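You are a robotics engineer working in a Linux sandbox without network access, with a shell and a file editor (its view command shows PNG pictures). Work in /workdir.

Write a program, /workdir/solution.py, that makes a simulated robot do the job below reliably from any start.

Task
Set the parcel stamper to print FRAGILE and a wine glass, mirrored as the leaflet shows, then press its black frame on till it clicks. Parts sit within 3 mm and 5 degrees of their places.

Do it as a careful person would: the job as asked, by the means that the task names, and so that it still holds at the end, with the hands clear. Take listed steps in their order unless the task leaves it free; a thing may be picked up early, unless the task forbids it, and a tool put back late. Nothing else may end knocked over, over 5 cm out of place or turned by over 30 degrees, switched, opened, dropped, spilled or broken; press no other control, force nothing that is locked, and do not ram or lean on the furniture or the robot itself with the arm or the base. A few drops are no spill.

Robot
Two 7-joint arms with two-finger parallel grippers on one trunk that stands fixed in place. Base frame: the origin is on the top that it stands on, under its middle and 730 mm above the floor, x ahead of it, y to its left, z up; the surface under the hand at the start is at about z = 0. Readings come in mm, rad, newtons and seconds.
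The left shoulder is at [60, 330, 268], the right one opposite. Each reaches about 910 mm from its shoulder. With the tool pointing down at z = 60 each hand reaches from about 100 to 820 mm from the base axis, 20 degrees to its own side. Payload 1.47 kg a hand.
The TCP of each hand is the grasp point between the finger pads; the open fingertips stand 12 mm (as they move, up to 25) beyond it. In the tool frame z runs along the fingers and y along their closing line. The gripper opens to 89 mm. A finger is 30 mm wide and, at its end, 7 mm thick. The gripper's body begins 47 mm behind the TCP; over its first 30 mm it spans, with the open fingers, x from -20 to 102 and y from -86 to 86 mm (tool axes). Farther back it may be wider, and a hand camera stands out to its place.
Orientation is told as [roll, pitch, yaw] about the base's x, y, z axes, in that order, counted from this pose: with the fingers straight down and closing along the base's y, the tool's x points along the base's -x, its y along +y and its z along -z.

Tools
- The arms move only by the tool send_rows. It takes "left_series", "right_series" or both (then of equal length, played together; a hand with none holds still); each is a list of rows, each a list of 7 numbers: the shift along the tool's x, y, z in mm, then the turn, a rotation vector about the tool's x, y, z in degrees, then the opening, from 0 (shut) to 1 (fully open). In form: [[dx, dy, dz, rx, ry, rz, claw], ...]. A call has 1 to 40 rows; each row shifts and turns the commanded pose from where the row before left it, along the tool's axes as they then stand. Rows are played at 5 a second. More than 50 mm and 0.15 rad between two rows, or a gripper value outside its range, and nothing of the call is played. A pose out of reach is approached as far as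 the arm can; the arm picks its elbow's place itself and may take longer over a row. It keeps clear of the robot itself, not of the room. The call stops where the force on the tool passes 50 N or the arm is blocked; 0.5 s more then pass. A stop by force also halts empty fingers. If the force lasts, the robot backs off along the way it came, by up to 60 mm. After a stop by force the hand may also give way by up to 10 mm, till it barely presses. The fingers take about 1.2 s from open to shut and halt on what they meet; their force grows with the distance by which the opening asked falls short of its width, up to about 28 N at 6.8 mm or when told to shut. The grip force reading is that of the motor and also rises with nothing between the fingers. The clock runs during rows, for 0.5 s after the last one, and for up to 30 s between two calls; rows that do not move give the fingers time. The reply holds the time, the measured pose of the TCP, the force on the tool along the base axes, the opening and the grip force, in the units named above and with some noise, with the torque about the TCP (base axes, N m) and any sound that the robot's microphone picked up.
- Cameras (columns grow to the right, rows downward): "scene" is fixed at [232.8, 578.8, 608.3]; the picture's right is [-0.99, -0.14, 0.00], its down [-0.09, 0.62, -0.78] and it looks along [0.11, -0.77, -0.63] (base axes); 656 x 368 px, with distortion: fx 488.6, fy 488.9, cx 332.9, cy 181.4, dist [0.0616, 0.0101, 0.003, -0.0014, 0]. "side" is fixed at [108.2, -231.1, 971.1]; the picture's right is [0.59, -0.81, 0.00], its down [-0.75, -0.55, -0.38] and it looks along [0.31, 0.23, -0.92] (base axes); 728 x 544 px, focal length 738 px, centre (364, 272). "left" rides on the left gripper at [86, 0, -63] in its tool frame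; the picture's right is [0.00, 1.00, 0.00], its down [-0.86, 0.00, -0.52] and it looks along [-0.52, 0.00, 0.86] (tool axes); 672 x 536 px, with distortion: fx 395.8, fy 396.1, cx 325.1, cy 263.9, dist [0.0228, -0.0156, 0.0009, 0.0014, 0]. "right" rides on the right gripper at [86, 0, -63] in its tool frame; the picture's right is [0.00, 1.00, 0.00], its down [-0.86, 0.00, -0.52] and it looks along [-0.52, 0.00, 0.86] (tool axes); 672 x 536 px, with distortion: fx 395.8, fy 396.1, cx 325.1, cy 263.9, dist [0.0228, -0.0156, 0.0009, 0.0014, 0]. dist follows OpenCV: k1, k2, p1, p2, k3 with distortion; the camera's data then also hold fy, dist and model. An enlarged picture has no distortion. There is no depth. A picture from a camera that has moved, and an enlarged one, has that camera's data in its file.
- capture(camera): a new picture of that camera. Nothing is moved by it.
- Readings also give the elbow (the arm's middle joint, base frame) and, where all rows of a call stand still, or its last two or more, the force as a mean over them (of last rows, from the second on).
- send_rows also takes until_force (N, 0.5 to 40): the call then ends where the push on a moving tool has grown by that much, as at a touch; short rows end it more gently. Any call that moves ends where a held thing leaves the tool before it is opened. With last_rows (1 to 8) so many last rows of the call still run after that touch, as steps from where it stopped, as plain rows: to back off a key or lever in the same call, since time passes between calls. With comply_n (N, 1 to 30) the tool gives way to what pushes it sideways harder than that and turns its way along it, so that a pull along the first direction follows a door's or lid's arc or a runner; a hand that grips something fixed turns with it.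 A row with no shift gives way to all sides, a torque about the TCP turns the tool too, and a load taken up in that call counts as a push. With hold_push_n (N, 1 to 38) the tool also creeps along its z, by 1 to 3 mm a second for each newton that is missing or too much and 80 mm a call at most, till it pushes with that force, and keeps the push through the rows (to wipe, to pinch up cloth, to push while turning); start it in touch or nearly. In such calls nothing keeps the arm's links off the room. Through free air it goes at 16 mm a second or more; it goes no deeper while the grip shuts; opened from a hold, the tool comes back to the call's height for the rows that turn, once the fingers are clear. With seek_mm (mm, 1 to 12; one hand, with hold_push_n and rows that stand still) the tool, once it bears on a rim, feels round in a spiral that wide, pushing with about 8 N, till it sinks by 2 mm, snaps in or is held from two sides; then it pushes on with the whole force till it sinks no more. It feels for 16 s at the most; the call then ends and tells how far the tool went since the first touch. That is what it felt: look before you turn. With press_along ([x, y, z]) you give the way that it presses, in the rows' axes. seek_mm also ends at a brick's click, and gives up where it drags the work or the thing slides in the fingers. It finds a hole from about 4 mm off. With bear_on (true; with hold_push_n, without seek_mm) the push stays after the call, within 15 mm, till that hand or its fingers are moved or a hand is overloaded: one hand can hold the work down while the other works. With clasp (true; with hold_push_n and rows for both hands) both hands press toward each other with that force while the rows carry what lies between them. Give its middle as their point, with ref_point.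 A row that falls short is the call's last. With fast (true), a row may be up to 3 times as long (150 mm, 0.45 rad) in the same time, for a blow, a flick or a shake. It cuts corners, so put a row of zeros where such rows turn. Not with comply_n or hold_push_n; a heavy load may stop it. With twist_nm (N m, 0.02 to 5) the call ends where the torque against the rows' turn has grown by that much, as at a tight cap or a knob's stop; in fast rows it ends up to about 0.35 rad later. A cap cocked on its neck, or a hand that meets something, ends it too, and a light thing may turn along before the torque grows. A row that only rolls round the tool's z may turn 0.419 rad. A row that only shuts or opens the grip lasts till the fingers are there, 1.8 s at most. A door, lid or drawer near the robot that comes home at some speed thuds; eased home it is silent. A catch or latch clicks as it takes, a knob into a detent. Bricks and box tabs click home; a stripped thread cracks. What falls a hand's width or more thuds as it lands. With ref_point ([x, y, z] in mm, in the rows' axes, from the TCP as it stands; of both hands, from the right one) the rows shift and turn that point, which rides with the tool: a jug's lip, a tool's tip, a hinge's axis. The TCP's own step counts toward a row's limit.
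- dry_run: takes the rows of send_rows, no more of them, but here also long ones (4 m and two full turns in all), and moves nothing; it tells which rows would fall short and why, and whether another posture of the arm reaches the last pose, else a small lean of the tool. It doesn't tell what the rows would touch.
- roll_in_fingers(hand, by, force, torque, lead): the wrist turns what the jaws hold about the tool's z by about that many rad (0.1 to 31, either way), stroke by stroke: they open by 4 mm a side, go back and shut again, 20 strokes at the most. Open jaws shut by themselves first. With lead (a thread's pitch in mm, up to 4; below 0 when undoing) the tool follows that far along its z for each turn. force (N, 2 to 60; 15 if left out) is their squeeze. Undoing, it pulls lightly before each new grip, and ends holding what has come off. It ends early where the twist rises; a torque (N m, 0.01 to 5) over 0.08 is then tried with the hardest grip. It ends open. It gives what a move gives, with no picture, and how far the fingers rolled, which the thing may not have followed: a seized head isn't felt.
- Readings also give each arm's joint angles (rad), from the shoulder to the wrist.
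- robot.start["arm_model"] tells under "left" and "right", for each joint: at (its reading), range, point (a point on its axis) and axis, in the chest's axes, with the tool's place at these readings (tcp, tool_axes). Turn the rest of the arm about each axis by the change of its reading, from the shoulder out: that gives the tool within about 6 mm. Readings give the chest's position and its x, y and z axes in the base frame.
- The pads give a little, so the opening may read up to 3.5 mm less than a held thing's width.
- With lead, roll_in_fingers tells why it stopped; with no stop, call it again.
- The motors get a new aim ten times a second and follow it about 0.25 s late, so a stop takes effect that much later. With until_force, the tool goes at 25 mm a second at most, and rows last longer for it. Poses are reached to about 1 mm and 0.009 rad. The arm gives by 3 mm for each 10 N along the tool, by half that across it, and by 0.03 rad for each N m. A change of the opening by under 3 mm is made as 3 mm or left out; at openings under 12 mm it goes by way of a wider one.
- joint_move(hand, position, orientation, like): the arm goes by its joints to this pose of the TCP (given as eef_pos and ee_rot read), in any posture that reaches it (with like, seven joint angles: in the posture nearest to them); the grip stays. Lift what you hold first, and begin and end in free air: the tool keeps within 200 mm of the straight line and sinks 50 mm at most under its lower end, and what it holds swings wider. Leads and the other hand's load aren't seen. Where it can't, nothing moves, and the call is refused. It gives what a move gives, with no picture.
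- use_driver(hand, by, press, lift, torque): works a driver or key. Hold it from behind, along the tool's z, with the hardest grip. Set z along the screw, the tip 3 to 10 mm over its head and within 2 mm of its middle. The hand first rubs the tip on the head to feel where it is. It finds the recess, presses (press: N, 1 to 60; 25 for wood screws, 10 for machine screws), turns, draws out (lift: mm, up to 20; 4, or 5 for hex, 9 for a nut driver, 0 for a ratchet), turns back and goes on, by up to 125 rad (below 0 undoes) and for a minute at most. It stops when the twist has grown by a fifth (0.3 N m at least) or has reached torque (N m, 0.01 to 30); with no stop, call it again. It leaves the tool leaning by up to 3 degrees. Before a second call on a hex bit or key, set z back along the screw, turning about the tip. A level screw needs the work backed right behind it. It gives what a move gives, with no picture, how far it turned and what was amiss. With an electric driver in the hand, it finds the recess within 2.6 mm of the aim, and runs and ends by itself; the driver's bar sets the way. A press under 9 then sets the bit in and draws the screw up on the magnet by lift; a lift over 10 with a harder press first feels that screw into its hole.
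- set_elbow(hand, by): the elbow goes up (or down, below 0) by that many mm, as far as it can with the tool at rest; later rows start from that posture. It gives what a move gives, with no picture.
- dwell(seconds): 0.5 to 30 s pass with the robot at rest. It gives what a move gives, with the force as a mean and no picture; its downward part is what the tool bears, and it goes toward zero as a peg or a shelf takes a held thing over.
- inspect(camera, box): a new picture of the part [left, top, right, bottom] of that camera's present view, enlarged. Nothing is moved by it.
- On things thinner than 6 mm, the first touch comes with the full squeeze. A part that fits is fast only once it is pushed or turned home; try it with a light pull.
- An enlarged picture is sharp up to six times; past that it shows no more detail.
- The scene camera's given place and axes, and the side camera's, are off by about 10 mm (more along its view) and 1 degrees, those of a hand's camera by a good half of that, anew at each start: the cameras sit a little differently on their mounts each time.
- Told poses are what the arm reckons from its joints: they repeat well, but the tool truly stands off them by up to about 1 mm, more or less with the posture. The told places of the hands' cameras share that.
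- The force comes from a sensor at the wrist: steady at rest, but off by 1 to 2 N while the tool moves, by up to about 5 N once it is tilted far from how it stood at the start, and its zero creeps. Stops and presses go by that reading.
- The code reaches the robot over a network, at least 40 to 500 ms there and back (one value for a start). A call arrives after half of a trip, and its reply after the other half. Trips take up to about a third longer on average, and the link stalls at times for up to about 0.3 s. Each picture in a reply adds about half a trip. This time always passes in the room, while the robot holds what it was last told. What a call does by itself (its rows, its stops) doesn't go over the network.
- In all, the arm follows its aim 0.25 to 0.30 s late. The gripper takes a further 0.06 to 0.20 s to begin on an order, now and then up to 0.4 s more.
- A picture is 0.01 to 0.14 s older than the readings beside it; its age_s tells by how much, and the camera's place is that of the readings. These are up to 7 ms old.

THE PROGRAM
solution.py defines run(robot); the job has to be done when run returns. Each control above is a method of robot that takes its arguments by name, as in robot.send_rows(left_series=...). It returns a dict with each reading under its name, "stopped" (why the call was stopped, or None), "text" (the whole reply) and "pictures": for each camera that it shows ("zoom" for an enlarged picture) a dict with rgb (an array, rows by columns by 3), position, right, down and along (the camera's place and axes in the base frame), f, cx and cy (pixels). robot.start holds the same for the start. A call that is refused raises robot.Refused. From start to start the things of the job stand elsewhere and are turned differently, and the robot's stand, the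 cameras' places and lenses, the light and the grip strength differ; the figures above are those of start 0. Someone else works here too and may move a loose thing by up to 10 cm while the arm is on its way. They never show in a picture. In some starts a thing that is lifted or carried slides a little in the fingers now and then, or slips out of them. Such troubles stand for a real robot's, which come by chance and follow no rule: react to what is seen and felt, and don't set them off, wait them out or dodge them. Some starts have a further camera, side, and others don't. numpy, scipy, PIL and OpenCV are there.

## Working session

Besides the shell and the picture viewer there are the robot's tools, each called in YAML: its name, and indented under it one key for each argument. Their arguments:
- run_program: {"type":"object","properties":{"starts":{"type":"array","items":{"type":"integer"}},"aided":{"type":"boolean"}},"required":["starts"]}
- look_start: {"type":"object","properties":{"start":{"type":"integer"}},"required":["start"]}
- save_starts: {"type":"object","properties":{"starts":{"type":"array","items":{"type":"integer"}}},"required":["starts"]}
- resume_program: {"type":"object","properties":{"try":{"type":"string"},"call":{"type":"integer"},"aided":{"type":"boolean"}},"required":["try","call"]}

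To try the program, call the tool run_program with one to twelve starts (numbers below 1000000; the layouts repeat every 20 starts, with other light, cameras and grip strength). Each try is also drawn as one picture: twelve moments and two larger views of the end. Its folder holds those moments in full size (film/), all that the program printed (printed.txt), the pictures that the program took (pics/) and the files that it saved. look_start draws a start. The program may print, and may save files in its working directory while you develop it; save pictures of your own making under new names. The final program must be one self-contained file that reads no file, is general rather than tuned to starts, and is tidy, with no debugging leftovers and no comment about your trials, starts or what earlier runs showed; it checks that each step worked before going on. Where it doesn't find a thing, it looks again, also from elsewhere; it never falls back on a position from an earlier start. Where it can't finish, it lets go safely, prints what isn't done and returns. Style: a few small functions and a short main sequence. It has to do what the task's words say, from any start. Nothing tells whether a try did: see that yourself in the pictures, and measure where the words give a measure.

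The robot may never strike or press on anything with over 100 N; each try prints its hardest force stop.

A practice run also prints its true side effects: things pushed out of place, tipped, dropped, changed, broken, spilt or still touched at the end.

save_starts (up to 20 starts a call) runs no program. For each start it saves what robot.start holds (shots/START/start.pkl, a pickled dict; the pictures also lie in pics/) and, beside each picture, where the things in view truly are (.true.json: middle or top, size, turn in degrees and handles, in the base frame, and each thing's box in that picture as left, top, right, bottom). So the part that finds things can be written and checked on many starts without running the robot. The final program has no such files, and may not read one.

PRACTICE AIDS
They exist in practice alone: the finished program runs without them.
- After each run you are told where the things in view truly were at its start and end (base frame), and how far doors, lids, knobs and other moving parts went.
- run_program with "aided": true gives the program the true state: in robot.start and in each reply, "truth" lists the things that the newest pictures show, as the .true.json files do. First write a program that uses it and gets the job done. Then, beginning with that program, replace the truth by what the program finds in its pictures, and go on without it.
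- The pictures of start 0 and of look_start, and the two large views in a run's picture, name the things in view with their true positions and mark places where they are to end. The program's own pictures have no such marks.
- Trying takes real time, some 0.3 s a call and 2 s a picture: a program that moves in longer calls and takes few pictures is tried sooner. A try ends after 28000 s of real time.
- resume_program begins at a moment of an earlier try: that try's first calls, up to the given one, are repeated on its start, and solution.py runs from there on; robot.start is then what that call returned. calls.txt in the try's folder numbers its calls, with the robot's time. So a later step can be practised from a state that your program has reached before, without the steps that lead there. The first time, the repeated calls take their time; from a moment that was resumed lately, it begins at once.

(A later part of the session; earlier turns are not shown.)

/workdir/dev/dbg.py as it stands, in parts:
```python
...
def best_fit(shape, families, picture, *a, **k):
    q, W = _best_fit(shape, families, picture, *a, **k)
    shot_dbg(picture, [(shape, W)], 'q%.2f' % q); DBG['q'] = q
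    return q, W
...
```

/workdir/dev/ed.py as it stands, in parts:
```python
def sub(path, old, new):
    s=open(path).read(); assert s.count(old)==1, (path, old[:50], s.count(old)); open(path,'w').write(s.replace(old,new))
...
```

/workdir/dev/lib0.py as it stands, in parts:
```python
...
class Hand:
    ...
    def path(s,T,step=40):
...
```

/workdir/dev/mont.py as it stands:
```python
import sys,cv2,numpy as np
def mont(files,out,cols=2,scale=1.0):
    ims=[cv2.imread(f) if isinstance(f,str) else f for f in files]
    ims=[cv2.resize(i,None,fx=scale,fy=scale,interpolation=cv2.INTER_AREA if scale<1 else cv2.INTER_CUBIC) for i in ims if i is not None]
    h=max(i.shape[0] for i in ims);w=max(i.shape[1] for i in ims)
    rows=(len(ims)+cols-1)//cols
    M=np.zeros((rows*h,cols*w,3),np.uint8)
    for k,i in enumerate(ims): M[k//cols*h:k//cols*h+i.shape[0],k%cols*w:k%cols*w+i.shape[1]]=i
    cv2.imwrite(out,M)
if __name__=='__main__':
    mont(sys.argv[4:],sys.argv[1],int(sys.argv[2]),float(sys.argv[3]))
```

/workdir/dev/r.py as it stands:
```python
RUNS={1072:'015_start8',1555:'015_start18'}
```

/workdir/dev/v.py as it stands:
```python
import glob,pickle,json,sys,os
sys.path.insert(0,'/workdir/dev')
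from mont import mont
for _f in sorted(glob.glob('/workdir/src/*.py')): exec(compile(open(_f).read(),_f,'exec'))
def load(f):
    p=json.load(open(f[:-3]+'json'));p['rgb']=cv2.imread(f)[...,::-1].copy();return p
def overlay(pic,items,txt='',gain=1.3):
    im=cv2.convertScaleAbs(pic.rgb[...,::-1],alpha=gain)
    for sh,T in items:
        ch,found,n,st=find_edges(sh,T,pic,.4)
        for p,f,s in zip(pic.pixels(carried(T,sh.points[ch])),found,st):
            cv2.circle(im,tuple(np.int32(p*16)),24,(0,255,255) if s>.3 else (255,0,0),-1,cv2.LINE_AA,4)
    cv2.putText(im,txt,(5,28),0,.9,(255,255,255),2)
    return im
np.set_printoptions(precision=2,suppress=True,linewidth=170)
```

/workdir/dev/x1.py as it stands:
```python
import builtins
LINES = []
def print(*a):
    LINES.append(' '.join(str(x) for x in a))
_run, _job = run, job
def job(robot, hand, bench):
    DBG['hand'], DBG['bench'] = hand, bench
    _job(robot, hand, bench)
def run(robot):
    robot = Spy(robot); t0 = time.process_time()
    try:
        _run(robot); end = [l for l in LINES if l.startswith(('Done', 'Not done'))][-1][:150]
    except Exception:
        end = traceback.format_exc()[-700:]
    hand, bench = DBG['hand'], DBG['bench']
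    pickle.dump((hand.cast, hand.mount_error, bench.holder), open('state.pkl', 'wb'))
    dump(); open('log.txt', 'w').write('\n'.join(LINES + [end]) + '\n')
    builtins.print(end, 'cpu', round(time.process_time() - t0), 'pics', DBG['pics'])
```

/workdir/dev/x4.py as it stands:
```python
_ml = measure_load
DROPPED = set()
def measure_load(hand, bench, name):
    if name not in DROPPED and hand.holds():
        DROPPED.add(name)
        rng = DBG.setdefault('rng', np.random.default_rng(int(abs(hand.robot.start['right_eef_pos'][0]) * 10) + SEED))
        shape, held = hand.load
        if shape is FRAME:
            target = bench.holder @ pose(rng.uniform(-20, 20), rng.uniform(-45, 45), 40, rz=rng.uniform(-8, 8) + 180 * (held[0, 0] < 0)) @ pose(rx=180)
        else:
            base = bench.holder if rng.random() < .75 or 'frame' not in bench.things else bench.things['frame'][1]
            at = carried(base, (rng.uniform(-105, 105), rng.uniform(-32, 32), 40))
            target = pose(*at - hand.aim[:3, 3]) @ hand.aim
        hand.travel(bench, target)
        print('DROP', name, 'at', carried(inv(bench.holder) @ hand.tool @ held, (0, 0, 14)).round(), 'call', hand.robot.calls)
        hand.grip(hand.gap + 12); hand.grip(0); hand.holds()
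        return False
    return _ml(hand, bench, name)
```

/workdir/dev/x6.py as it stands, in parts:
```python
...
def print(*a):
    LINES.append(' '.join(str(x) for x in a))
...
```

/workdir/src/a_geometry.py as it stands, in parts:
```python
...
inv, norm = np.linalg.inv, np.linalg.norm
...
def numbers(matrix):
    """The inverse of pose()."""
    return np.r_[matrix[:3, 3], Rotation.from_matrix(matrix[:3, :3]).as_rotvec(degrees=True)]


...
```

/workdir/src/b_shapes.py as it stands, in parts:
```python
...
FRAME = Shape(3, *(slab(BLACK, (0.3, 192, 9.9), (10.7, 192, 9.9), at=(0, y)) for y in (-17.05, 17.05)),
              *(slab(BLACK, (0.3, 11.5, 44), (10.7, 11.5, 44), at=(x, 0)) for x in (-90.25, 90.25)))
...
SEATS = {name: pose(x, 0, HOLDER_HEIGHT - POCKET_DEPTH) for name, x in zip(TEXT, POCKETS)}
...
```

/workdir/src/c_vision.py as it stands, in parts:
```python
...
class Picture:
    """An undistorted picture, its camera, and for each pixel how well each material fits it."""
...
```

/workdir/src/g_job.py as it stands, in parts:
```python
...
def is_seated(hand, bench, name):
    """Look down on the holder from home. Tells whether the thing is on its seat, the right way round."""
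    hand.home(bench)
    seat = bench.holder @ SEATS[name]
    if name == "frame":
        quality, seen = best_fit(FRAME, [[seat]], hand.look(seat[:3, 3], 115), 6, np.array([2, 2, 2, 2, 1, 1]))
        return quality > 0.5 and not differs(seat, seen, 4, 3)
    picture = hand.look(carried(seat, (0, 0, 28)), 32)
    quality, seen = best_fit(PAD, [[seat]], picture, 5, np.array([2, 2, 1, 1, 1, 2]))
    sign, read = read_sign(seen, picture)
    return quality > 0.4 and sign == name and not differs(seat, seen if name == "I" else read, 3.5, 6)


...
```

run_program:
  starts: [100,128,150,173,195,216,238]

```text
start 100: the program ran to its end; ended at 498 s after 316 calls; force stops 0; side effects: none; picture: runs/023_start100/film.png
truly, at the start (base frame, mm): letter f block middle [473.0, 25.0, 21.0], turned -63.0 degrees; letter r block middle [374.0, -379.0, 21.0], turned 67.0 degrees; letter a block middle [476.0, 189.0, 21.0], turned 98.0 degrees; letter g block middle [492.0, -314.0, 21.0], turned -1.0 degrees; letter i block middle [398.0, 127.0, 21.0], turned 175.0 degrees; letter l block middle [242.0, -436.0, 21.0], turned 180.0 degrees; letter e block middle [331.0, 42.0, 21.0], turned -140.0 degrees; wine glass block middle [329.0, -257.0, 21.0], turned -69.0 degrees; retaining frame middle [462.0, -130.0, 12.0], turned -90.0 degrees; type holder middle [362.0, -130.0, 19.0], turned -90.0 degrees; green work board middle [372.0, -130.0, 9.0], turned -90.0 degrees; leaflet middle [649.0, -121.0, 133.0], turned -91.0 degrees; letter t block middle [277.0, -280.0, 21.0], turned -87.0 degrees; letter p block middle [432.0, -360.0, 21.0], turned 94.0 degrees; letter o block middle [302.0, 100.0, 21.0], turned -94.0 degrees; orange t-shirt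 middle [340.0, 391.0, 31.0], its own corners (two of the hem, then the upper outer ends) [[353.0, 357.0, 7.0], [357.0, 384.0, 1.0], [425.0, 449.0, 1.0], [238.0, 363.0, 1.0]], the middle of its top edge [322.0, 435.0, 2.0], 21% lying open
truly, at the end (base frame, mm): letter f block middle [361.0, -203.0, 35.0], turned -90.0 degrees; letter r block middle [361.0, -182.0, 35.0], turned -90.0 degrees; letter a block middle [361.0, -162.0, 35.0], turned -90.0 degrees; letter g block middle [361.0, -140.0, 35.0], turned -90.0 degrees; letter i block middle [361.0, -120.0, 35.0], turned -90.0 degrees; letter l block middle [362.0, -98.0, 35.0], turned -91.0 degrees; letter e block middle [361.0, -77.0, 35.0], turned -90.0 degrees; wine glass block middle [361.0, -56.0, 35.0], turned -90.0 degrees; retaining frame middle [362.0, -130.0, 38.0], turned 90.0 degrees; type holder middle [362.0, -130.0, 19.0], turned -90.0 degrees; green work board middle [372.0, -130.0, 9.0], turned -90.0 degrees; letter t block middle [277.0, -280.0, 21.0], turned -87.0 degrees; letter p block middle [432.0, -360.0, 21.0], turned 94.0 degrees; leaflet middle [649.0, -121.0, 133.0], turned -91.0 degrees; orange t-shirt middle [340.0, 391.0, 31.0], its own corners (two of the hem, then the upper outer ends) [[353.0, 357.0, 7.0], [357.0, 384.0, 1.0], [425.0, 449.0, 1.0], [238.0, 363.0, 1.0]], the middle of its top edge [322.0, 435.0, 2.0], 21% lying open; letter o block middle [302.0, 100.0, 21.0], turned -94.0 degrees
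Done: FRAGILE and the wine glass are set, and the frame has clicked. cpu 21 pics 78

start 128: the program ran to its end; ended at 501 s after 329 calls; force stops 0; side effects: none; picture: runs/023_start128/film.png
truly, at the start (base frame, mm): letter f block middle [477.0, 17.0, 21.0], turned 146.0 degrees; letter r block middle [344.0, -413.0, 21.0], turned -25.0 degrees; letter a block middle [302.0, 11.0, 21.0], turned 24.0 degrees; letter g block middle [455.0, -315.0, 21.0], turned 98.0 degrees; letter i block middle [347.0, 141.0, 21.0], turned 34.0 degrees; letter l block middle [335.0, -465.0, 21.0], turned 161.0 degrees; letter e block middle [381.0, 22.0, 21.0], turned -12.0 degrees; wine glass block middle [512.0, -310.0, 21.0], turned -51.0 degrees; retaining frame middle [460.0, -128.0, 12.0], turned -105.0 degrees; type holder middle [362.0, -180.0, 19.0], turned -90.0 degrees; green work board middle [372.0, -180.0, 9.0], turned -90.0 degrees; leaflet middle [637.0, -180.0, 133.0], turned -90.0 degrees; letter t block middle [277.0, -330.0, 21.0], turned -87.0 degrees; letter p block middle [432.0, -410.0, 21.0], turned 94.0 degrees; letter o block middle [302.0, 50.0, 21.0], turned -94.0 degrees; orange t-shirt middle [340.0, 341.0, 31.0], its own corners (two of the hem, then the upper outer ends) [[353.0, 307.0, 7.0], [357.0, 334.0, 1.0], [425.0, 399.0, 1.0], [238.0, 313.0, 1.0]], the middle of its top edge [322.0, 385.0, 2.0], 21% lying open
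truly, at the end (base frame, mm): letter f block middle [362.0, -252.0, 35.0], turned -90.0 degrees; letter r block middle [362.0, -231.0, 35.0], turned -90.0 degrees; letter a block middle [362.0, -210.0, 35.0], turned -90.0 degrees; letter g block middle [362.0, -189.0, 35.0], turned -90.0 degrees; letter i block middle [362.0, -168.0, 35.0], turned -90.0 degrees; letter l block middle [362.0, -148.0, 35.0], turned -90.0 degrees; letter e block middle [362.0, -126.0, 35.0], turned -90.0 degrees; wine glass block middle [361.0, -105.0, 35.0], turned -90.0 degrees; retaining frame middle [362.0, -179.0, 38.0], turned 90.0 degrees; type holder middle [362.0, -179.0, 19.0], turned -90.0 degrees; green work board middle [372.0, -180.0, 9.0], turned -90.0 degrees; letter t block middle [277.0, -330.0, 21.0], turned -87.0 degrees; letter p block middle [432.0, -410.0, 21.0], turned 94.0 degrees; leaflet middle [637.0, -180.0, 133.0], turned -90.0 degrees; letter o block middle [302.0, 50.0, 21.0], turned -94.0 degrees; orange t-shirt middle [340.0, 341.0, 31.0], its own corners (two of the hem, then the upper outer ends) [[353.0, 307.0, 7.0], [357.0, 334.0, 1.0], [425.0, 399.0, 1.0], [238.0, 313.0, 1.0]], the middle of its top edge [322.0, 385.0, 2.0], 21% lying open
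Done: FRAGILE and the wine glass are set, and the frame has clicked. cpu 21 pics 79

start 150: the program ran to its end; ended at 446 s after 311 calls; force stops 0; side effects: none; picture: runs/023_start150/film.png
truly, at the start (base frame, mm): letter f block middle [505.0, 22.0, 21.0], turned 27.0 degrees; letter r block middle [278.0, -395.0, 21.0], turned -143.0 degrees; letter a block middle [472.0, 131.0, 21.0], turned -146.0 degrees; letter g block middle [388.0, -353.0, 21.0], turned 32.0 degrees; letter i block middle [400.0, 125.0, 21.0], turned -111.0 degrees; letter l block middle [302.0, -521.0, 21.0], turned 35.0 degrees; letter e block middle [422.0, 22.0, 21.0], turned -122.0 degrees; wine glass block middle [478.0, -376.0, 21.0], turned 159.0 degrees; retaining frame middle [470.0, -165.0, 12.0], turned -80.0 degrees; type holder middle [362.0, -180.0, 19.0], turned -90.0 degrees; orange t-shirt middle [340.0, 341.0, 31.0], its own corners (two of the hem, then the upper outer ends) [[353.0, 307.0, 7.0], [357.0, 334.0, 1.0], [425.0, 399.0, 1.0], [238.0, 313.0, 1.0]], the middle of its top edge [322.0, 385.0, 2.0], 21% lying open; green work board middle [372.0, -180.0, 9.0], turned -90.0 degrees; letter o block middle [302.0, 50.0, 21.0], turned -94.0 degrees; letter t block middle [277.0, -330.0, 21.0], turned -87.0 degrees; leaflet middle [640.0, -165.0, 133.0], turned -92.0 degrees; letter p block middle [432.0, -410.0, 21.0], turned 94.0 degrees
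truly, at the end (base frame, mm): letter f block middle [362.0, -254.0, 35.0], turned -90.0 degrees; letter r block middle [362.0, -233.0, 35.0], turned -90.0 degrees; letter a block middle [362.0, -212.0, 35.0], turned -90.0 degrees; letter g block middle [361.0, -191.0, 35.0], turned -90.0 degrees; letter i block middle [362.0, -170.0, 35.0], turned 90.0 degrees; letter l block middle [361.0, -149.0, 35.0], turned -90.0 degrees; letter e block middle [361.0, -128.0, 35.0], turned -90.0 degrees; wine glass block middle [361.0, -107.0, 35.0], turned -90.0 degrees; retaining frame middle [362.0, -180.0, 38.0], turned 90.0 degrees; type holder middle [362.0, -180.0, 19.0], turned -90.0 degrees; green work board middle [372.0, -180.0, 9.0], turned -90.0 degrees; letter t block middle [277.0, -330.0, 21.0], turned -87.0 degrees; letter p block middle [432.0, -410.0, 21.0], turned 94.0 degrees; leaflet middle [640.0, -165.0, 133.0], turned -92.0 degrees; red tape gun middle [251.0, 584.0, 29.0], turned 10.0 degrees; letter o block middle [302.0, 50.0, 21.0], turned -94.0 degrees
Done: FRAGILE and the wine glass are set, and the frame has clicked. cpu 20 pics 76

start 173: the program ran to its end; ended at 437 s after 315 calls; force stops 0; side effects: none; picture: runs/023_start173/film.png
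truly, at the start (base frame, mm): letter f block middle [503.0, 15.0, 21.0], turned -171.0 degrees; letter r block middle [311.0, -251.0, 21.0], turned 30.0 degrees; letter a block middle [240.0, 43.0, 21.0], turned -171.0 degrees; letter g block middle [346.0, -338.0, 21.0], turned -65.0 degrees; letter i block middle [242.0, 87.0, 21.0], turned 62.0 degrees; letter l block middle [263.0, -476.0, 21.0], turned 28.0 degrees; letter e block middle [364.0, 17.0, 21.0], turned -148.0 degrees; wine glass block middle [414.0, -287.0, 21.0], turned -17.0 degrees; retaining frame middle [454.0, -120.0, 12.0], turned -111.0 degrees; type holder middle [362.0, -180.0, 19.0], turned -90.0 degrees; green work board middle [372.0, -180.0, 9.0], turned -90.0 degrees; letter o block middle [302.0, 50.0, 21.0], turned -94.0 degrees; orange t-shirt middle [340.0, 341.0, 31.0], its own corners (two of the hem, then the upper outer ends) [[353.0, 307.0, 7.0], [357.0, 334.0, 1.0], [425.0, 399.0, 1.0], [238.0, 313.0, 1.0]], the middle of its top edge [322.0, 385.0, 2.0], 21% lying open; letter t block middle [277.0, -330.0, 21.0], turned -87.0 degrees; leaflet middle [648.0, -168.0, 133.0], turned -91.0 degrees; letter p block middle [432.0, -410.0, 21.0], turned 94.0 degrees
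truly, at the end (base frame, mm): letter f block middle [362.0, -253.0, 35.0], turned -90.0 degrees; letter r block middle [362.0, -232.0, 35.0], turned -90.0 degrees; letter a block middle [362.0, -211.0, 35.0], turned -90.0 degrees; letter g block middle [362.0, -190.0, 35.0], turned -90.0 degrees; letter i block middle [362.0, -169.0, 35.0], turned -90.0 degrees; letter l block middle [362.0, -148.0, 35.0], turned -90.0 degrees; letter e block middle [362.0, -127.0, 35.0], turned -90.0 degrees; wine glass block middle [362.0, -106.0, 35.0], turned -90.0 degrees; retaining frame middle [362.0, -180.0, 38.0], turned 90.0 degrees; type holder middle [362.0, -180.0, 19.0], turned -90.0 degrees; green work board middle [372.0, -180.0, 9.0], turned -90.0 degrees; letter t block middle [277.0, -330.0, 21.0], turned -87.0 degrees; letter p block middle [432.0, -410.0, 21.0], turned 94.0 degrees; leaflet middle [648.0, -168.0, 133.0], turned -91.0 degrees; letter o block middle [302.0, 50.0, 21.0], turned -94.0 degrees; orange t-shirt middle [340.0, 341.0, 31.0], its own corners (two of the hem, then the upper outer ends) [[353.0, 307.0, 7.0], [357.0, 334.0, 1.0], [425.0, 399.0, 1.0], [238.0, 313.0, 1.0]], the middle of its top edge [322.0, 385.0, 2.0], 21% lying open
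Done: FRAGILE and the wine glass are set, and the frame has clicked. cpu 19 pics 76

start 195: the program ran to its end; ended at 498 s after 337 calls; force stops 0; side effects: none; picture: runs/023_start195/film.png
truly, at the start (base frame, mm): letter f block middle [452.0, 21.0, 21.0], turned 5.0 degrees; letter r block middle [216.0, -381.0, 18.0], turned 98.0 degrees; letter a block middle [298.0, -132.0, 21.0], turned 116.0 degrees; letter g block middle [391.0, -325.0, 21.0], turned -3.0 degrees; letter i block middle [242.0, 56.0, 21.0], turned 178.0 degrees; letter l block middle [313.0, -524.0, 21.0], turned -155.0 degrees; letter e block middle [441.0, -50.0, 21.0], turned 68.0 degrees; wine glass block middle [340.0, -305.0, 21.0], turned 172.0 degrees; retaining frame middle [462.0, -180.0, 12.0], turned -90.0 degrees; letter p block middle [432.0, -410.0, 21.0], turned 94.0 degrees; letter t block middle [277.0, -330.0, 21.0], turned -87.0 degrees; letter o block middle [302.0, 50.0, 21.0], turned -94.0 degrees; type holder middle [362.0, -180.0, 19.0], turned -90.0 degrees; green work board middle [372.0, -180.0, 9.0], turned -90.0 degrees; orange t-shirt middle [340.0, 341.0, 31.0], its own corners (two of the hem, then the upper outer ends) [[353.0, 307.0, 7.0], [357.0, 334.0, 1.0], [425.0, 399.0, 1.0], [238.0, 313.0, 1.0]], the middle of its top edge [322.0, 385.0, 2.0], 21% lying open; leaflet middle [644.0, -147.0, 133.0], turned -91.0 degrees
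truly, at the end (base frame, mm): letter f block middle [362.0, -254.0, 35.0], turned -90.0 degrees; letter r block middle [362.0, -233.0, 35.0], turned -90.0 degrees; letter a block middle [362.0, -212.0, 35.0], turned -90.0 degrees; letter g block middle [362.0, -191.0, 35.0], turned -90.0 degrees; letter i block middle [362.0, -170.0, 35.0], turned -90.0 degrees; letter l block middle [362.0, -149.0, 35.0], turned -90.0 degrees; letter e block middle [362.0, -128.0, 35.0], turned -90.0 degrees; wine glass block middle [362.0, -107.0, 35.0], turned -90.0 degrees; retaining frame middle [362.0, -180.0, 38.0], turned 90.0 degrees; type holder middle [362.0, -180.0, 19.0], turned -90.0 degrees; green work board middle [372.0, -180.0, 9.0], turned -90.0 degrees; letter t block middle [277.0, -330.0, 21.0], turned -87.0 degrees; letter p block middle [432.0, -410.0, 21.0], turned 94.0 degrees; leaflet middle [644.0, -147.0, 133.0], turned -91.0 degrees; letter o block middle [302.0, 50.0, 21.0], turned -94.0 degrees; orange t-shirt middle [340.0, 341.0, 31.0], its own corners (two of the hem, then the upper outer ends) [[353.0, 307.0, 7.0], [357.0, 334.0, 1.0], [425.0, 399.0, 1.0], [238.0, 313.0, 1.0]], the middle of its top edge [322.0, 385.0, 2.0], 21% lying open
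Not done, as something has left its seat. Still to do: frame. cpu 32 pics 78

start 216: the program ran to its end; ended at 425 s after 312 calls; force stops 0; side effects: none; picture: runs/023_start216/film.png
truly, at the start (base frame, mm): letter f block middle [467.0, -30.0, 21.0], turned -128.0 degrees; letter r block middle [464.0, -459.0, 21.0], turned 49.0 degrees; letter a block middle [319.0, 131.0, 21.0], turned 19.0 degrees; letter g block middle [345.0, -17.0, 21.0], turned -74.0 degrees; letter i block middle [418.0, 181.0, 18.0], turned -147.0 degrees; letter l block middle [324.0, -466.0, 21.0], turned -131.0 degrees; letter e block middle [440.0, 16.0, 21.0], turned -19.0 degrees; wine glass block middle [394.0, -327.0, 21.0], turned -114.0 degrees; retaining frame middle [462.0, -180.0, 12.0], turned -90.0 degrees; type holder middle [362.0, -180.0, 19.0], turned -90.0 degrees; letter o block middle [302.0, 50.0, 21.0], turned -94.0 degrees; green work board middle [372.0, -180.0, 9.0], turned -90.0 degrees; leaflet middle [637.0, -177.0, 133.0], turned -89.0 degrees; orange t-shirt middle [340.0, 341.0, 31.0], its own corners (two of the hem, then the upper outer ends) [[353.0, 307.0, 7.0], [357.0, 334.0, 1.0], [425.0, 399.0, 1.0], [238.0, 313.0, 1.0]], the middle of its top edge [322.0, 385.0, 2.0], 21% lying open; letter t block middle [277.0, -330.0, 21.0], turned -87.0 degrees; letter p block middle [432.0, -410.0, 21.0], turned 94.0 degrees
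truly, at the end (base frame, mm): letter f block middle [363.0, -252.0, 35.0], turned -90.0 degrees; letter r block middle [363.0, -231.0, 35.0], turned -90.0 degrees; letter a block middle [362.0, -211.0, 35.0], turned -90.0 degrees; letter g block middle [362.0, -190.0, 35.0], turned -90.0 degrees; letter i block middle [362.0, -169.0, 35.0], turned -90.0 degrees; letter l block middle [362.0, -148.0, 35.0], turned -90.0 degrees; letter e block middle [362.0, -126.0, 35.0], turned -90.0 degrees; wine glass block middle [362.0, -105.0, 35.0], turned -90.0 degrees; retaining frame middle [363.0, -179.0, 38.0], turned 90.0 degrees; type holder middle [363.0, -179.0, 19.0], turned -90.0 degrees; green work board middle [372.0, -180.0, 9.0], turned -90.0 degrees; letter t block middle [277.0, -330.0, 21.0], turned -87.0 degrees; letter p block middle [432.0, -410.0, 21.0], turned 94.0 degrees; leaflet middle [637.0, -177.0, 133.0], turned -89.0 degrees; red tape gun middle [251.0, 584.0, 29.0], turned 10.0 degrees; orange t-shirt middle [340.0, 341.0, 31.0], its own corners (two of the hem, then the upper outer ends) [[353.0, 307.0, 7.0], [357.0, 334.0, 1.0], [425.0, 399.0, 1.0], [238.0, 313.0, 1.0]], the middle of its top edge [322.0, 385.0, 2.0], 21% lying open
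Done: FRAGILE and the wine glass are set, and the frame has clicked. cpu 19 pics 76

start 238: the program ran to its end; ended at 549 s after 355 calls; force stops 0; side effects: none; picture: runs/023_start238/film.png
truly, at the start (base frame, mm): letter f block middle [460.0, 14.0, 21.0], turned 141.0 degrees; letter r block middle [438.0, -472.0, 21.0], turned -151.0 degrees; letter a block middle [274.0, 2.0, 21.0], turned -169.0 degrees; letter g block middle [327.0, -55.0, 21.0], turned -50.0 degrees; letter i block middle [416.0, 118.0, 21.0], turned -21.0 degrees; letter l block middle [291.0, -452.0, 21.0], turned 174.0 degrees; letter e block middle [326.0, -5.0, 21.0], turned 122.0 degrees; wine glass block middle [428.0, -345.0, 21.0], turned -139.0 degrees; retaining frame middle [462.0, -180.0, 12.0], turned -90.0 degrees; letter o block middle [302.0, 50.0, 21.0], turned -94.0 degrees; orange t-shirt middle [340.0, 341.0, 31.0], its own corners (two of the hem, then the upper outer ends) [[353.0, 307.0, 7.0], [357.0, 334.0, 1.0], [425.0, 399.0, 1.0], [238.0, 313.0, 1.0]], the middle of its top edge [322.0, 385.0, 2.0], 21% lying open; type holder middle [362.0, -180.0, 19.0], turned -90.0 degrees; green work board middle [372.0, -180.0, 9.0], turned -90.0 degrees; letter t block middle [277.0, -330.0, 21.0], turned -87.0 degrees; leaflet middle [648.0, -171.0, 133.0], turned -90.0 degrees; letter p block middle [432.0, -410.0, 21.0], turned 94.0 degrees
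truly, at the end (base frame, mm): letter f block middle [361.0, -253.0, 35.0], turned -90.0 degrees; letter r block middle [362.0, -232.0, 35.0], turned -90.0 degrees; letter a block middle [361.0, -211.0, 35.0], turned -90.0 degrees; letter g block middle [362.0, -190.0, 35.0], turned -90.0 degrees; letter i block middle [362.0, -169.0, 35.0], turned -90.0 degrees; letter l block middle [361.0, -148.0, 35.0], turned -90.0 degrees; letter e block middle [361.0, -127.0, 35.0], turned -90.0 degrees; wine glass block middle [361.0, -106.0, 35.0], turned -90.0 degrees; retaining frame middle [362.0, -180.0, 38.0], turned 90.0 degrees; type holder middle [362.0, -180.0, 19.0], turned -90.0 degrees; green work board middle [372.0, -180.0, 9.0], turned -90.0 degrees; letter t block middle [277.0, -330.0, 21.0], turned -87.0 degrees; letter p block middle [432.0, -410.0, 21.0], turned 94.0 degrees; red tape gun middle [251.0, 584.0, 29.0], turned 10.0 degrees; leaflet middle [648.0, -171.0, 133.0], turned -90.0 degrees; letter o block middle [302.0, 50.0, 21.0], turned -94.0 degrees
truly, parts that move: brown carton back wall turns from 90 (shut) to 0 (open) degrees: 178 at the start, 178 to 178 on the way, 178 at the end
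Done: FRAGILE and the wine glass are set, and the frame has clicked. cpu 51 pics 82
```

```bash
cd /workdir; grep -E 'NOT|FAILED|!!|False|lump|set_down|seek' runs/023*/log.txt | cut -c6-170; tail -12 runs/023_start195/log.txt | cut -c1-160
```

```text
023_start100/log.txt:pick G ('', 1, 31) t 200.5 FAILED gap 30.0 at [ 486. -314.   98.] wrist 145 call 125 ov 24
023_start100/log.txt:   lower {'hold_push_n': 12, 'seek_mm': 2} [360.7 -93.1  60.2]  2 : it sank and bears again, or is held from two sides; the com
023_start100/log.txt:   !! call 304 t 488.3 [ 362. -130.   68.] gap 34.0 snap  F [-1.6 -1.6 27.7]
023_start128/log.txt:   !! call 80 t 120.7 [ 320. -343.  106.] gap 0.0  stopped in row 4 (right hand): the held thing left the tool; the commanded pose is now the me
023_start128/log.txt:   load False q0.84 [ 5.5 -0.  41.   0. ] was [ 5.5 -0.  41.   0. ] gap 0.0 ov 16
023_start128/log.txt:pick L ('', 1, 31) t 301.9 FAILED gap 30.0 at [ 341. -468.   96.] wrist -1 call 195 ov 34
023_start128/log.txt:   !! call 317 t 491.4 [ 363. -180.   68.] gap 33.2 snap  F [-2.2  0.1 22.9]
023_start150/log.txt:pick I ('', 1, 31) t 219.8 FAILED gap 30.1 at [404. 131.  97.] wrist -17 call 152 ov 28
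023_start150/log.txt:   !! call 299 t 437.5 [ 363. -180.   68.] gap 33.2 snap  F [-2.6  0.3 23.5]
023_start173/log.txt:pick L ('', 0, 31) t 258.1 FAILED gap 29.9 at [ 256. -481.   98.] wrist -49 call 178 ov 32
023_start173/log.txt:   !! call 303 t 429.7 [ 362. -180.   67.] gap 33.6 snap  F [-3.3 -1.2 25.4]
023_start195/log.txt:set_down [232. -13.  72.] lean 141 call 96
023_start195/log.txt:   !! call 325 t 489.4 [ 363. -180.   68.] gap 33.8 snap  F [-3.1 -2.  30. ]
023_start195/log.txt:   NOT seated frame q0.67 ov 60
023_start216/log.txt:pick glass ('', 0, 31) t 323.7 FAILED gap 30.0 at [ 396. -322.   97.] wrist 108 call 230 ov 40
023_start216/log.txt:   !! call 300 t 417.8 [ 362. -180.   67.] gap 33.1 snap  F [-2.9 -2.3 23.4]
023_start238/log.txt:set_down [412.   4.  87.] lean 180 call 114
023_start238/log.txt:set_down [262. -86.  87.] lean 180 call 218
023_start238/log.txt:   lower {'hold_push_n': 12, 'seek_mm': 2} [ 360.9 -122.    59.8]  2 : it sank and bears again, or is held from two sides; the com
023_start238/log.txt:   !! call 343 t 541.2 [ 362. -179.   68.] gap 33.7 snap  F [-2.9 -0.4 25.3]
pick glass ('', 1, 26.5) t 407.3 OK gap 22.0 at [ 346. -305.   76.] wrist 12 call 267 ov 44
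   load True q0.71 [-5.33  0.2  39.52 -0.06] was [-5.5 -0.  41.   0. ] gap 22.0 ov 45
   holder 0.53 [ 0.79 -0.82 -0.13  0.1 ]
   lower {'until_force': 10} [ 361.5 -101.2   60.3] 
pick frame ('', 0, 53) t 444.8 OK gap 44.1 at [ 463. -179.   62.] wrist -74 call 293 ov 48
   load True q0.76 [-0.81 -0.78 26.83  0.08] was [ 0.   -0.   26.53  0.  ] gap 44.1 ov 49
   holder 0.77 [ 0.59 -0.28  0.39  0.4 ]
   lower {'until_force': 5} [ 361.8 -180.4   59.3]  25 : the force on the tool changed by as much as was asked; the
   !! call 325 t 489.4 [ 363. -180.   68.] gap 33.8 snap  F [-3.1 -2.  30. ]
   NOT seated frame q0.67 ov 60
Not done, as something has left its seat. Still to do: frame.
Not done, as something has left its seat. Still to do: frame.
```

```bash
cd /workdir; python3 dev/mont.py dev/m1.png 3 0.75 runs/023_start195/ov051.jpg runs/023_start195/ov060.jpg $(ls runs/023_start216/ov*.jpg | tail -1)
```

```text
(no output)
```

View /workdir/dev/m1.png

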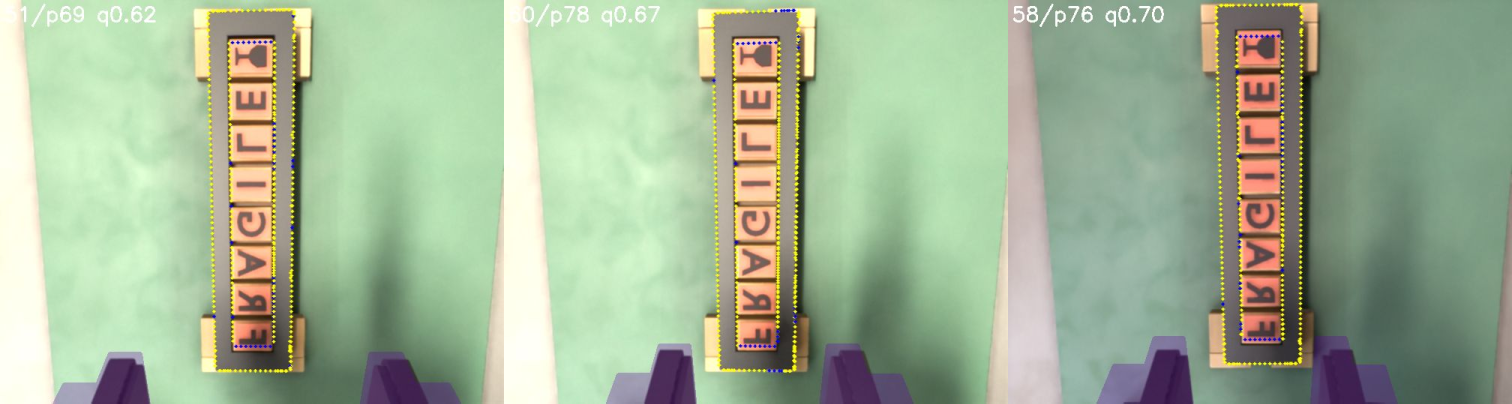

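```bash
cd /workdir; cat > dev/t8.py <<'E'
import sys; sys.path.insert(0,'/workdir/dev')
exec(open('/workdir/dev/v.py').read())
for d in sorted(glob.glob('/workdir/runs/023_*')+glob.glob('/workdir/runs/014_*')):
    cast,err,holder=pickle.load(open(d+'/state.pkl','rb'))[:3]
    files=sorted(glob.glob(d+'/pics/*zoom.png'),key=lambda f:int(os.path.basename(f).split('_')[0]))
    seat=holder@SEATS['frame']; out=[]
    for f in (files[-10],files[-1]):
        pic=Picture(load(f),err,cast)
        for fr in ([2,2,2,2,1,1],[2,2,2,.3,.5,1]):
            q,W=best_fit(FRAME,[[seat]],pic,6,np.array(fr)); c=numbers(inv(seat)@W); out.append('%.2f %.1fmm %.1f/%.1f'%(q,norm(c[:3]),c[3],norm(c[3:])))
    print(d[-12:],' | '.join(out))
E
python3 dev/t8.py
```

```text
s/014_start1 0.69 2.0mm -2.3/2.3 | 0.59 1.9mm -0.3/0.3 | 0.69 0.9mm 0.7/0.8 | 0.66 0.8mm 0.2/0.3
/014_start17 0.71 1.2mm 1.8/1.8 | 0.64 0.8mm 0.3/0.3 | 0.67 0.7mm 0.8/1.6 | 0.63 0.7mm 0.2/0.7
s/014_start5 0.65 1.5mm 0.2/0.3 | 0.66 1.5mm 0.1/0.2 | 0.69 1.5mm 0.8/1.0 | 0.66 1.4mm 0.2/0.3
s/014_start9 0.69 1.7mm -1.0/1.0 | 0.66 1.6mm -0.0/0.2 | 0.66 0.8mm 0.9/1.2 | 0.66 0.8mm 0.2/0.4
023_start100 0.66 1.2mm 0.7/1.1 | 0.63 1.2mm 0.2/0.4 | 0.67 0.5mm 1.0/1.0 | 0.65 0.6mm 0.2/0.3
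023_start128 0.73 0.8mm 1.7/1.7 | 0.67 0.5mm 0.2/0.3 | 0.68 0.8mm 0.5/1.0 | 0.67 0.8mm 0.1/0.4
023_start150 0.74 1.4mm -0.9/1.0 | 0.74 1.3mm -0.4/0.5 | 0.78 1.1mm -0.1/0.5 | 0.77 1.2mm -0.1/0.4
023_start173 0.68 1.5mm 0.2/0.5 | 0.67 1.5mm 0.1/0.4 | 0.65 1.0mm -0.3/0.6 | 0.66 0.9mm -0.1/0.5
023_start195 0.62 1.4mm 1.6/1.6 | 0.63 1.0mm 0.3/0.4 | 0.67 1.3mm 3.3/3.3 | 0.66 1.2mm 0.0/0.3
023_start216 0.73 1.8mm 1.7/1.8 | 0.66 1.4mm 0.3/0.5 | 0.70 1.2mm 0.0/0.8 | 0.69 1.1mm -0.0/0.4
023_start238 0.69 1.8mm -1.2/1.2 | 0.66 1.6mm -0.2/0.2 | 0.67 0.3mm 0.7/0.8 | 0.67 0.4mm 0.3/0.3
```

```bash
cd /workdir; python3 - <<'E'
import sys; sys.path.insert(0,'dev')
from ed import sub
sub('src/g_job.py','''6, np.array([2, 2, 2, 2, 1, 1]))
        return quality > 0.5 and''','''6, np.array([2, 2, 2, 0.3, 0.5, 1]))
        return quality > 0.45 and''')
E
rm -rf dev/src_023; cp -r src dev/src_023; echo 'SEED=1' > dev/r.py; python3 dev/build.py dev/dbg.py dev/r.py dev/x4.py dev/x1.py
```

```text
1135 lines
```

run_program:
  starts: [40,50,63,66]

```text
start 40: the program ran to its end; ended at 1700 s after 1056 calls; force stops 0; side effects: none; picture: runs/024_start40/film.png
truly, at the start (base frame, mm): letter f block middle [473.0, 25.0, 21.0], turned -63.0 degrees; letter r block middle [374.0, -379.0, 21.0], turned 67.0 degrees; letter a block middle [476.0, 189.0, 21.0], turned 98.0 degrees; letter g block middle [492.0, -314.0, 21.0], turned -1.0 degrees; letter i block middle [398.0, 127.0, 21.0], turned 175.0 degrees; letter l block middle [242.0, -436.0, 21.0], turned 180.0 degrees; letter e block middle [331.0, 42.0, 21.0], turned -140.0 degrees; wine glass block middle [329.0, -257.0, 21.0], turned -69.0 degrees; retaining frame middle [462.0, -130.0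, 12.0], turned -90.0 degrees; type holder middle [362.0, -130.0, 19.0], turned -90.0 degrees; green work board middle [372.0, -130.0, 9.0], turned -90.0 degrees; leaflet middle [649.0, -121.0, 133.0], turned -91.0 degrees; letter p block middle [432.0, -360.0, 21.0], turned 94.0 degrees; letter t block middle [277.0, -280.0, 21.0], turned -87.0 degrees; letter o block middle [302.0, 100.0, 21.0], turned -94.0 degrees; orange t-shirt middle [340.0, 391.0, 31.0], its own corners (two of the hem, then the upper outer ends) [[353.0, 357.0, 7.0], [357.0, 384.0, 1.0], [425.0, 449.0, 1.0], [238.0, 363.0, 1.0]], the middle of its top edge [322.0, 435.0, 2.0], 21% lying open
truly, at the end (base frame, mm): letter f block middle [362.0, -203.0, 35.0], turned -90.0 degrees; letter r block middle [362.0, -182.0, 35.0], turned -90.0 degrees; letter a block middle [362.0, -161.0, 35.0], turned -90.0 degrees; letter g block middle [362.0, -140.0, 35.0], turned -90.0 degrees; letter i block middle [363.0, -119.0, 35.0], turned 90.0 degrees; letter l block middle [362.0, -98.0, 35.0], turned -90.0 degrees; letter e block middle [363.0, -77.0, 35.0], turned -90.0 degrees; wine glass block middle [363.0, -56.0, 35.0], turned -90.0 degrees; retaining frame middle [363.0, -129.0, 38.0], turned -91.0 degrees; type holder middle [363.0, -129.0, 19.0], turned -90.0 degrees; green work board middle [372.0, -130.0, 9.0], turned -90.0 degrees; letter t block middle [277.0, -280.0, 21.0], turned -87.0 degrees; letter p block middle [432.0, -360.0, 21.0], turned 94.0 degrees; leaflet middle [649.0, -121.0, 133.0], turned -91.0 degrees; red tape gun middle [251.0, 634.0, 29.0], turned 10.0 degrees; orange t-shirt middle [340.0, 391.0, 31.0], its own corners (two of the hem, then the upper outer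 ends) [[353.0, 357.0, 7.0], [357.0, 384.0, 1.0], [425.0, 449.0, 1.0], [238.0, 363.0, 1.0]], the middle of its top edge [322.0, 435.0, 2.0], 21% lying open
Done: FRAGILE and the wine glass are set, and the frame has clicked. cpu 123 pics 166

start 50: the program ran to its end; ended at 1074 s after 755 calls; force stops 0; side effects: none; picture: runs/024_start50/film.png
truly, at the start (base frame, mm): letter f block middle [505.0, 22.0, 21.0], turned 27.0 degrees; letter r block middle [278.0, -395.0, 21.0], turned -143.0 degrees; letter a block middle [472.0, 131.0, 21.0], turned -146.0 degrees; letter g block middle [388.0, -353.0, 21.0], turned 32.0 degrees; letter i block middle [400.0, 125.0, 21.0], turned -111.0 degrees; letter l block middle [302.0, -521.0, 21.0], turned 35.0 degrees; letter e block middle [422.0, 22.0, 21.0], turned -122.0 degrees; wine glass block middle [478.0, -376.0, 21.0], turned 159.0 degrees; retaining frame middle [470.0, -165.0, 12.0], turned -80.0 degrees; letter o block middle [302.0, 50.0, 21.0], turned -94.0 degrees; orange t-shirt middle [340.0, 341.0, 31.0], its own corners (two of the hem, then the upper outer ends) [[353.0, 307.0, 7.0], [357.0, 334.0, 1.0], [425.0, 399.0, 1.0], [238.0, 313.0, 1.0]], the middle of its top edge [322.0, 385.0, 2.0], 21% lying open; type holder middle [362.0, -180.0, 19.0], turned -90.0 degrees; green work board middle [372.0, -180.0, 9.0], turned -90.0 degrees; leaflet middle [640.0, -165.0, 133.0], turned -92.0 degrees; letter t block middle [277.0, -330.0, 21.0], turned -87.0 degrees; letter p block middle [432.0, -410.0, 21.0], turned 94.0 degrees
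truly, at the end (base frame, mm): letter f block middle [362.0, -252.0, 35.0], turned -90.0 degrees; letter r block middle [362.0, -231.0, 35.0], turned -90.0 degrees; letter a block middle [362.0, -210.0, 35.0], turned -90.0 degrees; letter g block middle [362.0, -189.0, 35.0], turned -90.0 degrees; letter i block middle [361.0, -169.0, 35.0], turned 90.0 degrees; letter l block middle [361.0, -147.0, 35.0], turned -90.0 degrees; letter e block middle [361.0, -126.0, 35.0], turned -90.0 degrees; wine glass block middle [361.0, -105.0, 35.0], turned -90.0 degrees; retaining frame middle [304.0, -191.0, 28.0], turned 92.0 degrees; type holder middle [361.0, -179.0, 19.0], turned -90.0 degrees; green work board middle [372.0, -180.0, 9.0], turned -90.0 degrees; letter t block middle [277.0, -330.0, 21.0], turned -87.0 degrees; letter p block middle [432.0, -410.0, 21.0], turned 94.0 degrees; leaflet middle [640.0, -165.0, 133.0], turned -92.0 degrees; letter o block middle [302.0, 50.0, 21.0], turned -94.0 degrees; orange t-shirt middle [340.0, 341.0, 31.0], its own corners (two of the hem, then the upper outer ends) [[353.0, 307.0, 7.0], [357.0, 334.0, 1.0], [425.0, 399.0, 1.0], [238.0, 313.0, 1.0]], the middle of its top edge [322.0, 385.0, 2.0], 21% lying open
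Not done, as frame wasn't found. Still to do: frame. cpu 95 pics 145

start 63: the program ran to its end; ended at 1548 s after 1237 calls; force stops 0; side effects: none; picture: runs/024_start63/film.png
truly, at the start (base frame, mm): letter f block middle [473.0, -288.0, 21.0], turned 78.0 degrees; letter r block middle [506.0, -464.0, 21.0], turned -103.0 degrees; letter a block middle [276.0, 87.0, 21.0], turned 108.0 degrees; letter g block middle [514.0, -337.0, 21.0], turned 175.0 degrees; letter i block middle [287.0, -124.0, 21.0], turned 35.0 degrees; letter l block middle [391.0, -468.0, 21.0], turned -10.0 degrees; letter e block middle [395.0, -28.0, 21.0], turned 86.0 degrees; wine glass block middle [419.0, -416.0, 21.0], turned -43.0 degrees; retaining frame middle [444.0, -166.0, 12.0], turned 87.0 degrees; letter o block middle [302.0, 0.0, 21.0], turned -94.0 degrees; letter p block middle [432.0, -460.0, 21.0], turned 94.0 degrees; letter t block middle [277.0, -380.0, 21.0], turned -87.0 degrees; leaflet middle [640.0, -262.0, 133.0], turned -90.0 degrees; type holder middle [362.0, -230.0, 19.0], turned -90.0 degrees; green work board middle [372.0, -230.0, 9.0], turned -90.0 degrees; orange t-shirt middle [340.0, 291.0, 31.0], its own corners (two of the hem, then the upper outer ends) [[353.0, 257.0, 7.0], [357.0, 284.0, 1.0], [425.0, 349.0, 1.0], [239.0, 263.0, 1.0]], the middle of its top edge [322.0, 335.0, 2.0], 21% lying open
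truly, at the end (base frame, mm): letter f block middle [362.0, -303.0, 35.0], turned -90.0 degrees; letter r block middle [362.0, -282.0, 35.0], turned -90.0 degrees; letter a block middle [363.0, -262.0, 35.0], turned -90.0 degrees; letter g block middle [362.0, -241.0, 35.0], turned -90.0 degrees; letter i block middle [362.0, -220.0, 35.0], turned -90.0 degrees; letter l block middle [362.0, -199.0, 35.0], turned -90.0 degrees; letter e block middle [362.0, -178.0, 35.0], turned -89.0 degrees; wine glass block middle [362.0, -157.0, 35.0], turned -90.0 degrees; retaining frame middle [362.0, -230.0, 38.0], turned 90.0 degrees; type holder middle [362.0, -230.0, 19.0], turned -90.0 degrees; green work board middle [372.0, -230.0, 9.0], turned -90.0 degrees; letter t block middle [277.0, -380.0, 21.0], turned -87.0 degrees; letter p block middle [432.0, -460.0, 21.0], turned 94.0 degrees; leaflet middle [640.0, -262.0, 133.0], turned -90.0 degrees; red tape gun middle [251.0, 534.0, 29.0], turned 10.0 degrees; letter o block middle [302.0, 0.0, 21.0], turned -94.0 degrees
Done: FRAGILE and the wine glass are set, and the frame has clicked. cpu 157 pics 191

start 66: the program ran to its end; ended at 1706 s after 6649 calls; force stops 0; side effects: none; picture: runs/024_start66/film.png
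truly, at the start (base frame, mm): letter f block middle [342.0, -95.0, 21.0], turned 161.0 degrees; letter r block middle [385.0, -460.0, 21.0], turned 155.0 degrees; letter a block middle [473.0, 61.0, 21.0], turned -92.0 degrees; letter g block middle [461.0, -408.0, 21.0], turned 179.0 degrees; letter i block middle [293.0, -51.0, 21.0], turned 9.0 degrees; letter l block middle [327.0, -549.0, 21.0], turned -93.0 degrees; letter e block middle [350.0, -51.0, 21.0], turned -5.0 degrees; wine glass block middle [419.0, -380.0, 21.0], turned -129.0 degrees; retaining frame middle [462.0, -156.0, 12.0], turned -118.0 degrees; letter o block middle [302.0, 0.0, 21.0], turned -94.0 degrees; type holder middle [362.0, -230.0, 19.0], turned -90.0 degrees; letter t block middle [277.0, -380.0, 21.0], turned -87.0 degrees; orange t-shirt middle [340.0, 291.0, 31.0], its own corners (two of the hem, then the upper outer ends) [[353.0, 257.0, 7.0], [357.0, 284.0, 1.0], [425.0, 349.0, 1.0], [238.0, 263.0, 1.0]], the middle of its top edge [322.0, 335.0, 2.0], 21% lying open; green work board middle [372.0, -230.0, 9.0], turned -90.0 degrees; letter p block middle [432.0, -460.0, 21.0], turned 94.0 degrees; leaflet middle [637.0, -230.0, 133.0], turned -90.0 degrees
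truly, at the end (base frame, mm): letter f block middle [362.0, -304.0, 35.0], turned -89.0 degrees; letter r block middle [148.0, -220.0, 9.0], turned -80.0 degrees; letter a block middle [473.0, 61.0, 21.0], turned -92.0 degrees; letter g block middle [461.0, -408.0, 21.0], turned 179.0 degrees; letter i block middle [293.0, -51.0, 21.0], turned 9.0 degrees; letter l block middle [327.0, -549.0, 21.0], turned -93.0 degrees; letter e block middle [350.0, -51.0, 21.0], turned -5.0 degrees; wine glass block middle [419.0, -380.0, 21.0], turned -129.0 degrees; retaining frame middle [462.0, -156.0, 12.0], turned -118.0 degrees; type holder middle [362.0, -230.0, 19.0], turned -90.0 degrees; green work board middle [372.0, -230.0, 9.0], turned -90.0 degrees; letter t block middle [277.0, -380.0, 21.0], turned -87.0 degrees; letter p block middle [432.0, -460.0, 21.0], turned 94.0 degrees; red tape gun middle [251.0, 534.0, 29.0], turned 10.0 degrees; leaflet middle [637.0, -230.0, 133.0], turned -90.0 degrees; letter o block middle [302.0, 0.0, 21.0], turned -94.0 degrees
Not done, as R couldn't be put in place. Still to do: R, A, G, I, L, E, glass, frame. cpu 76 pics 56
```

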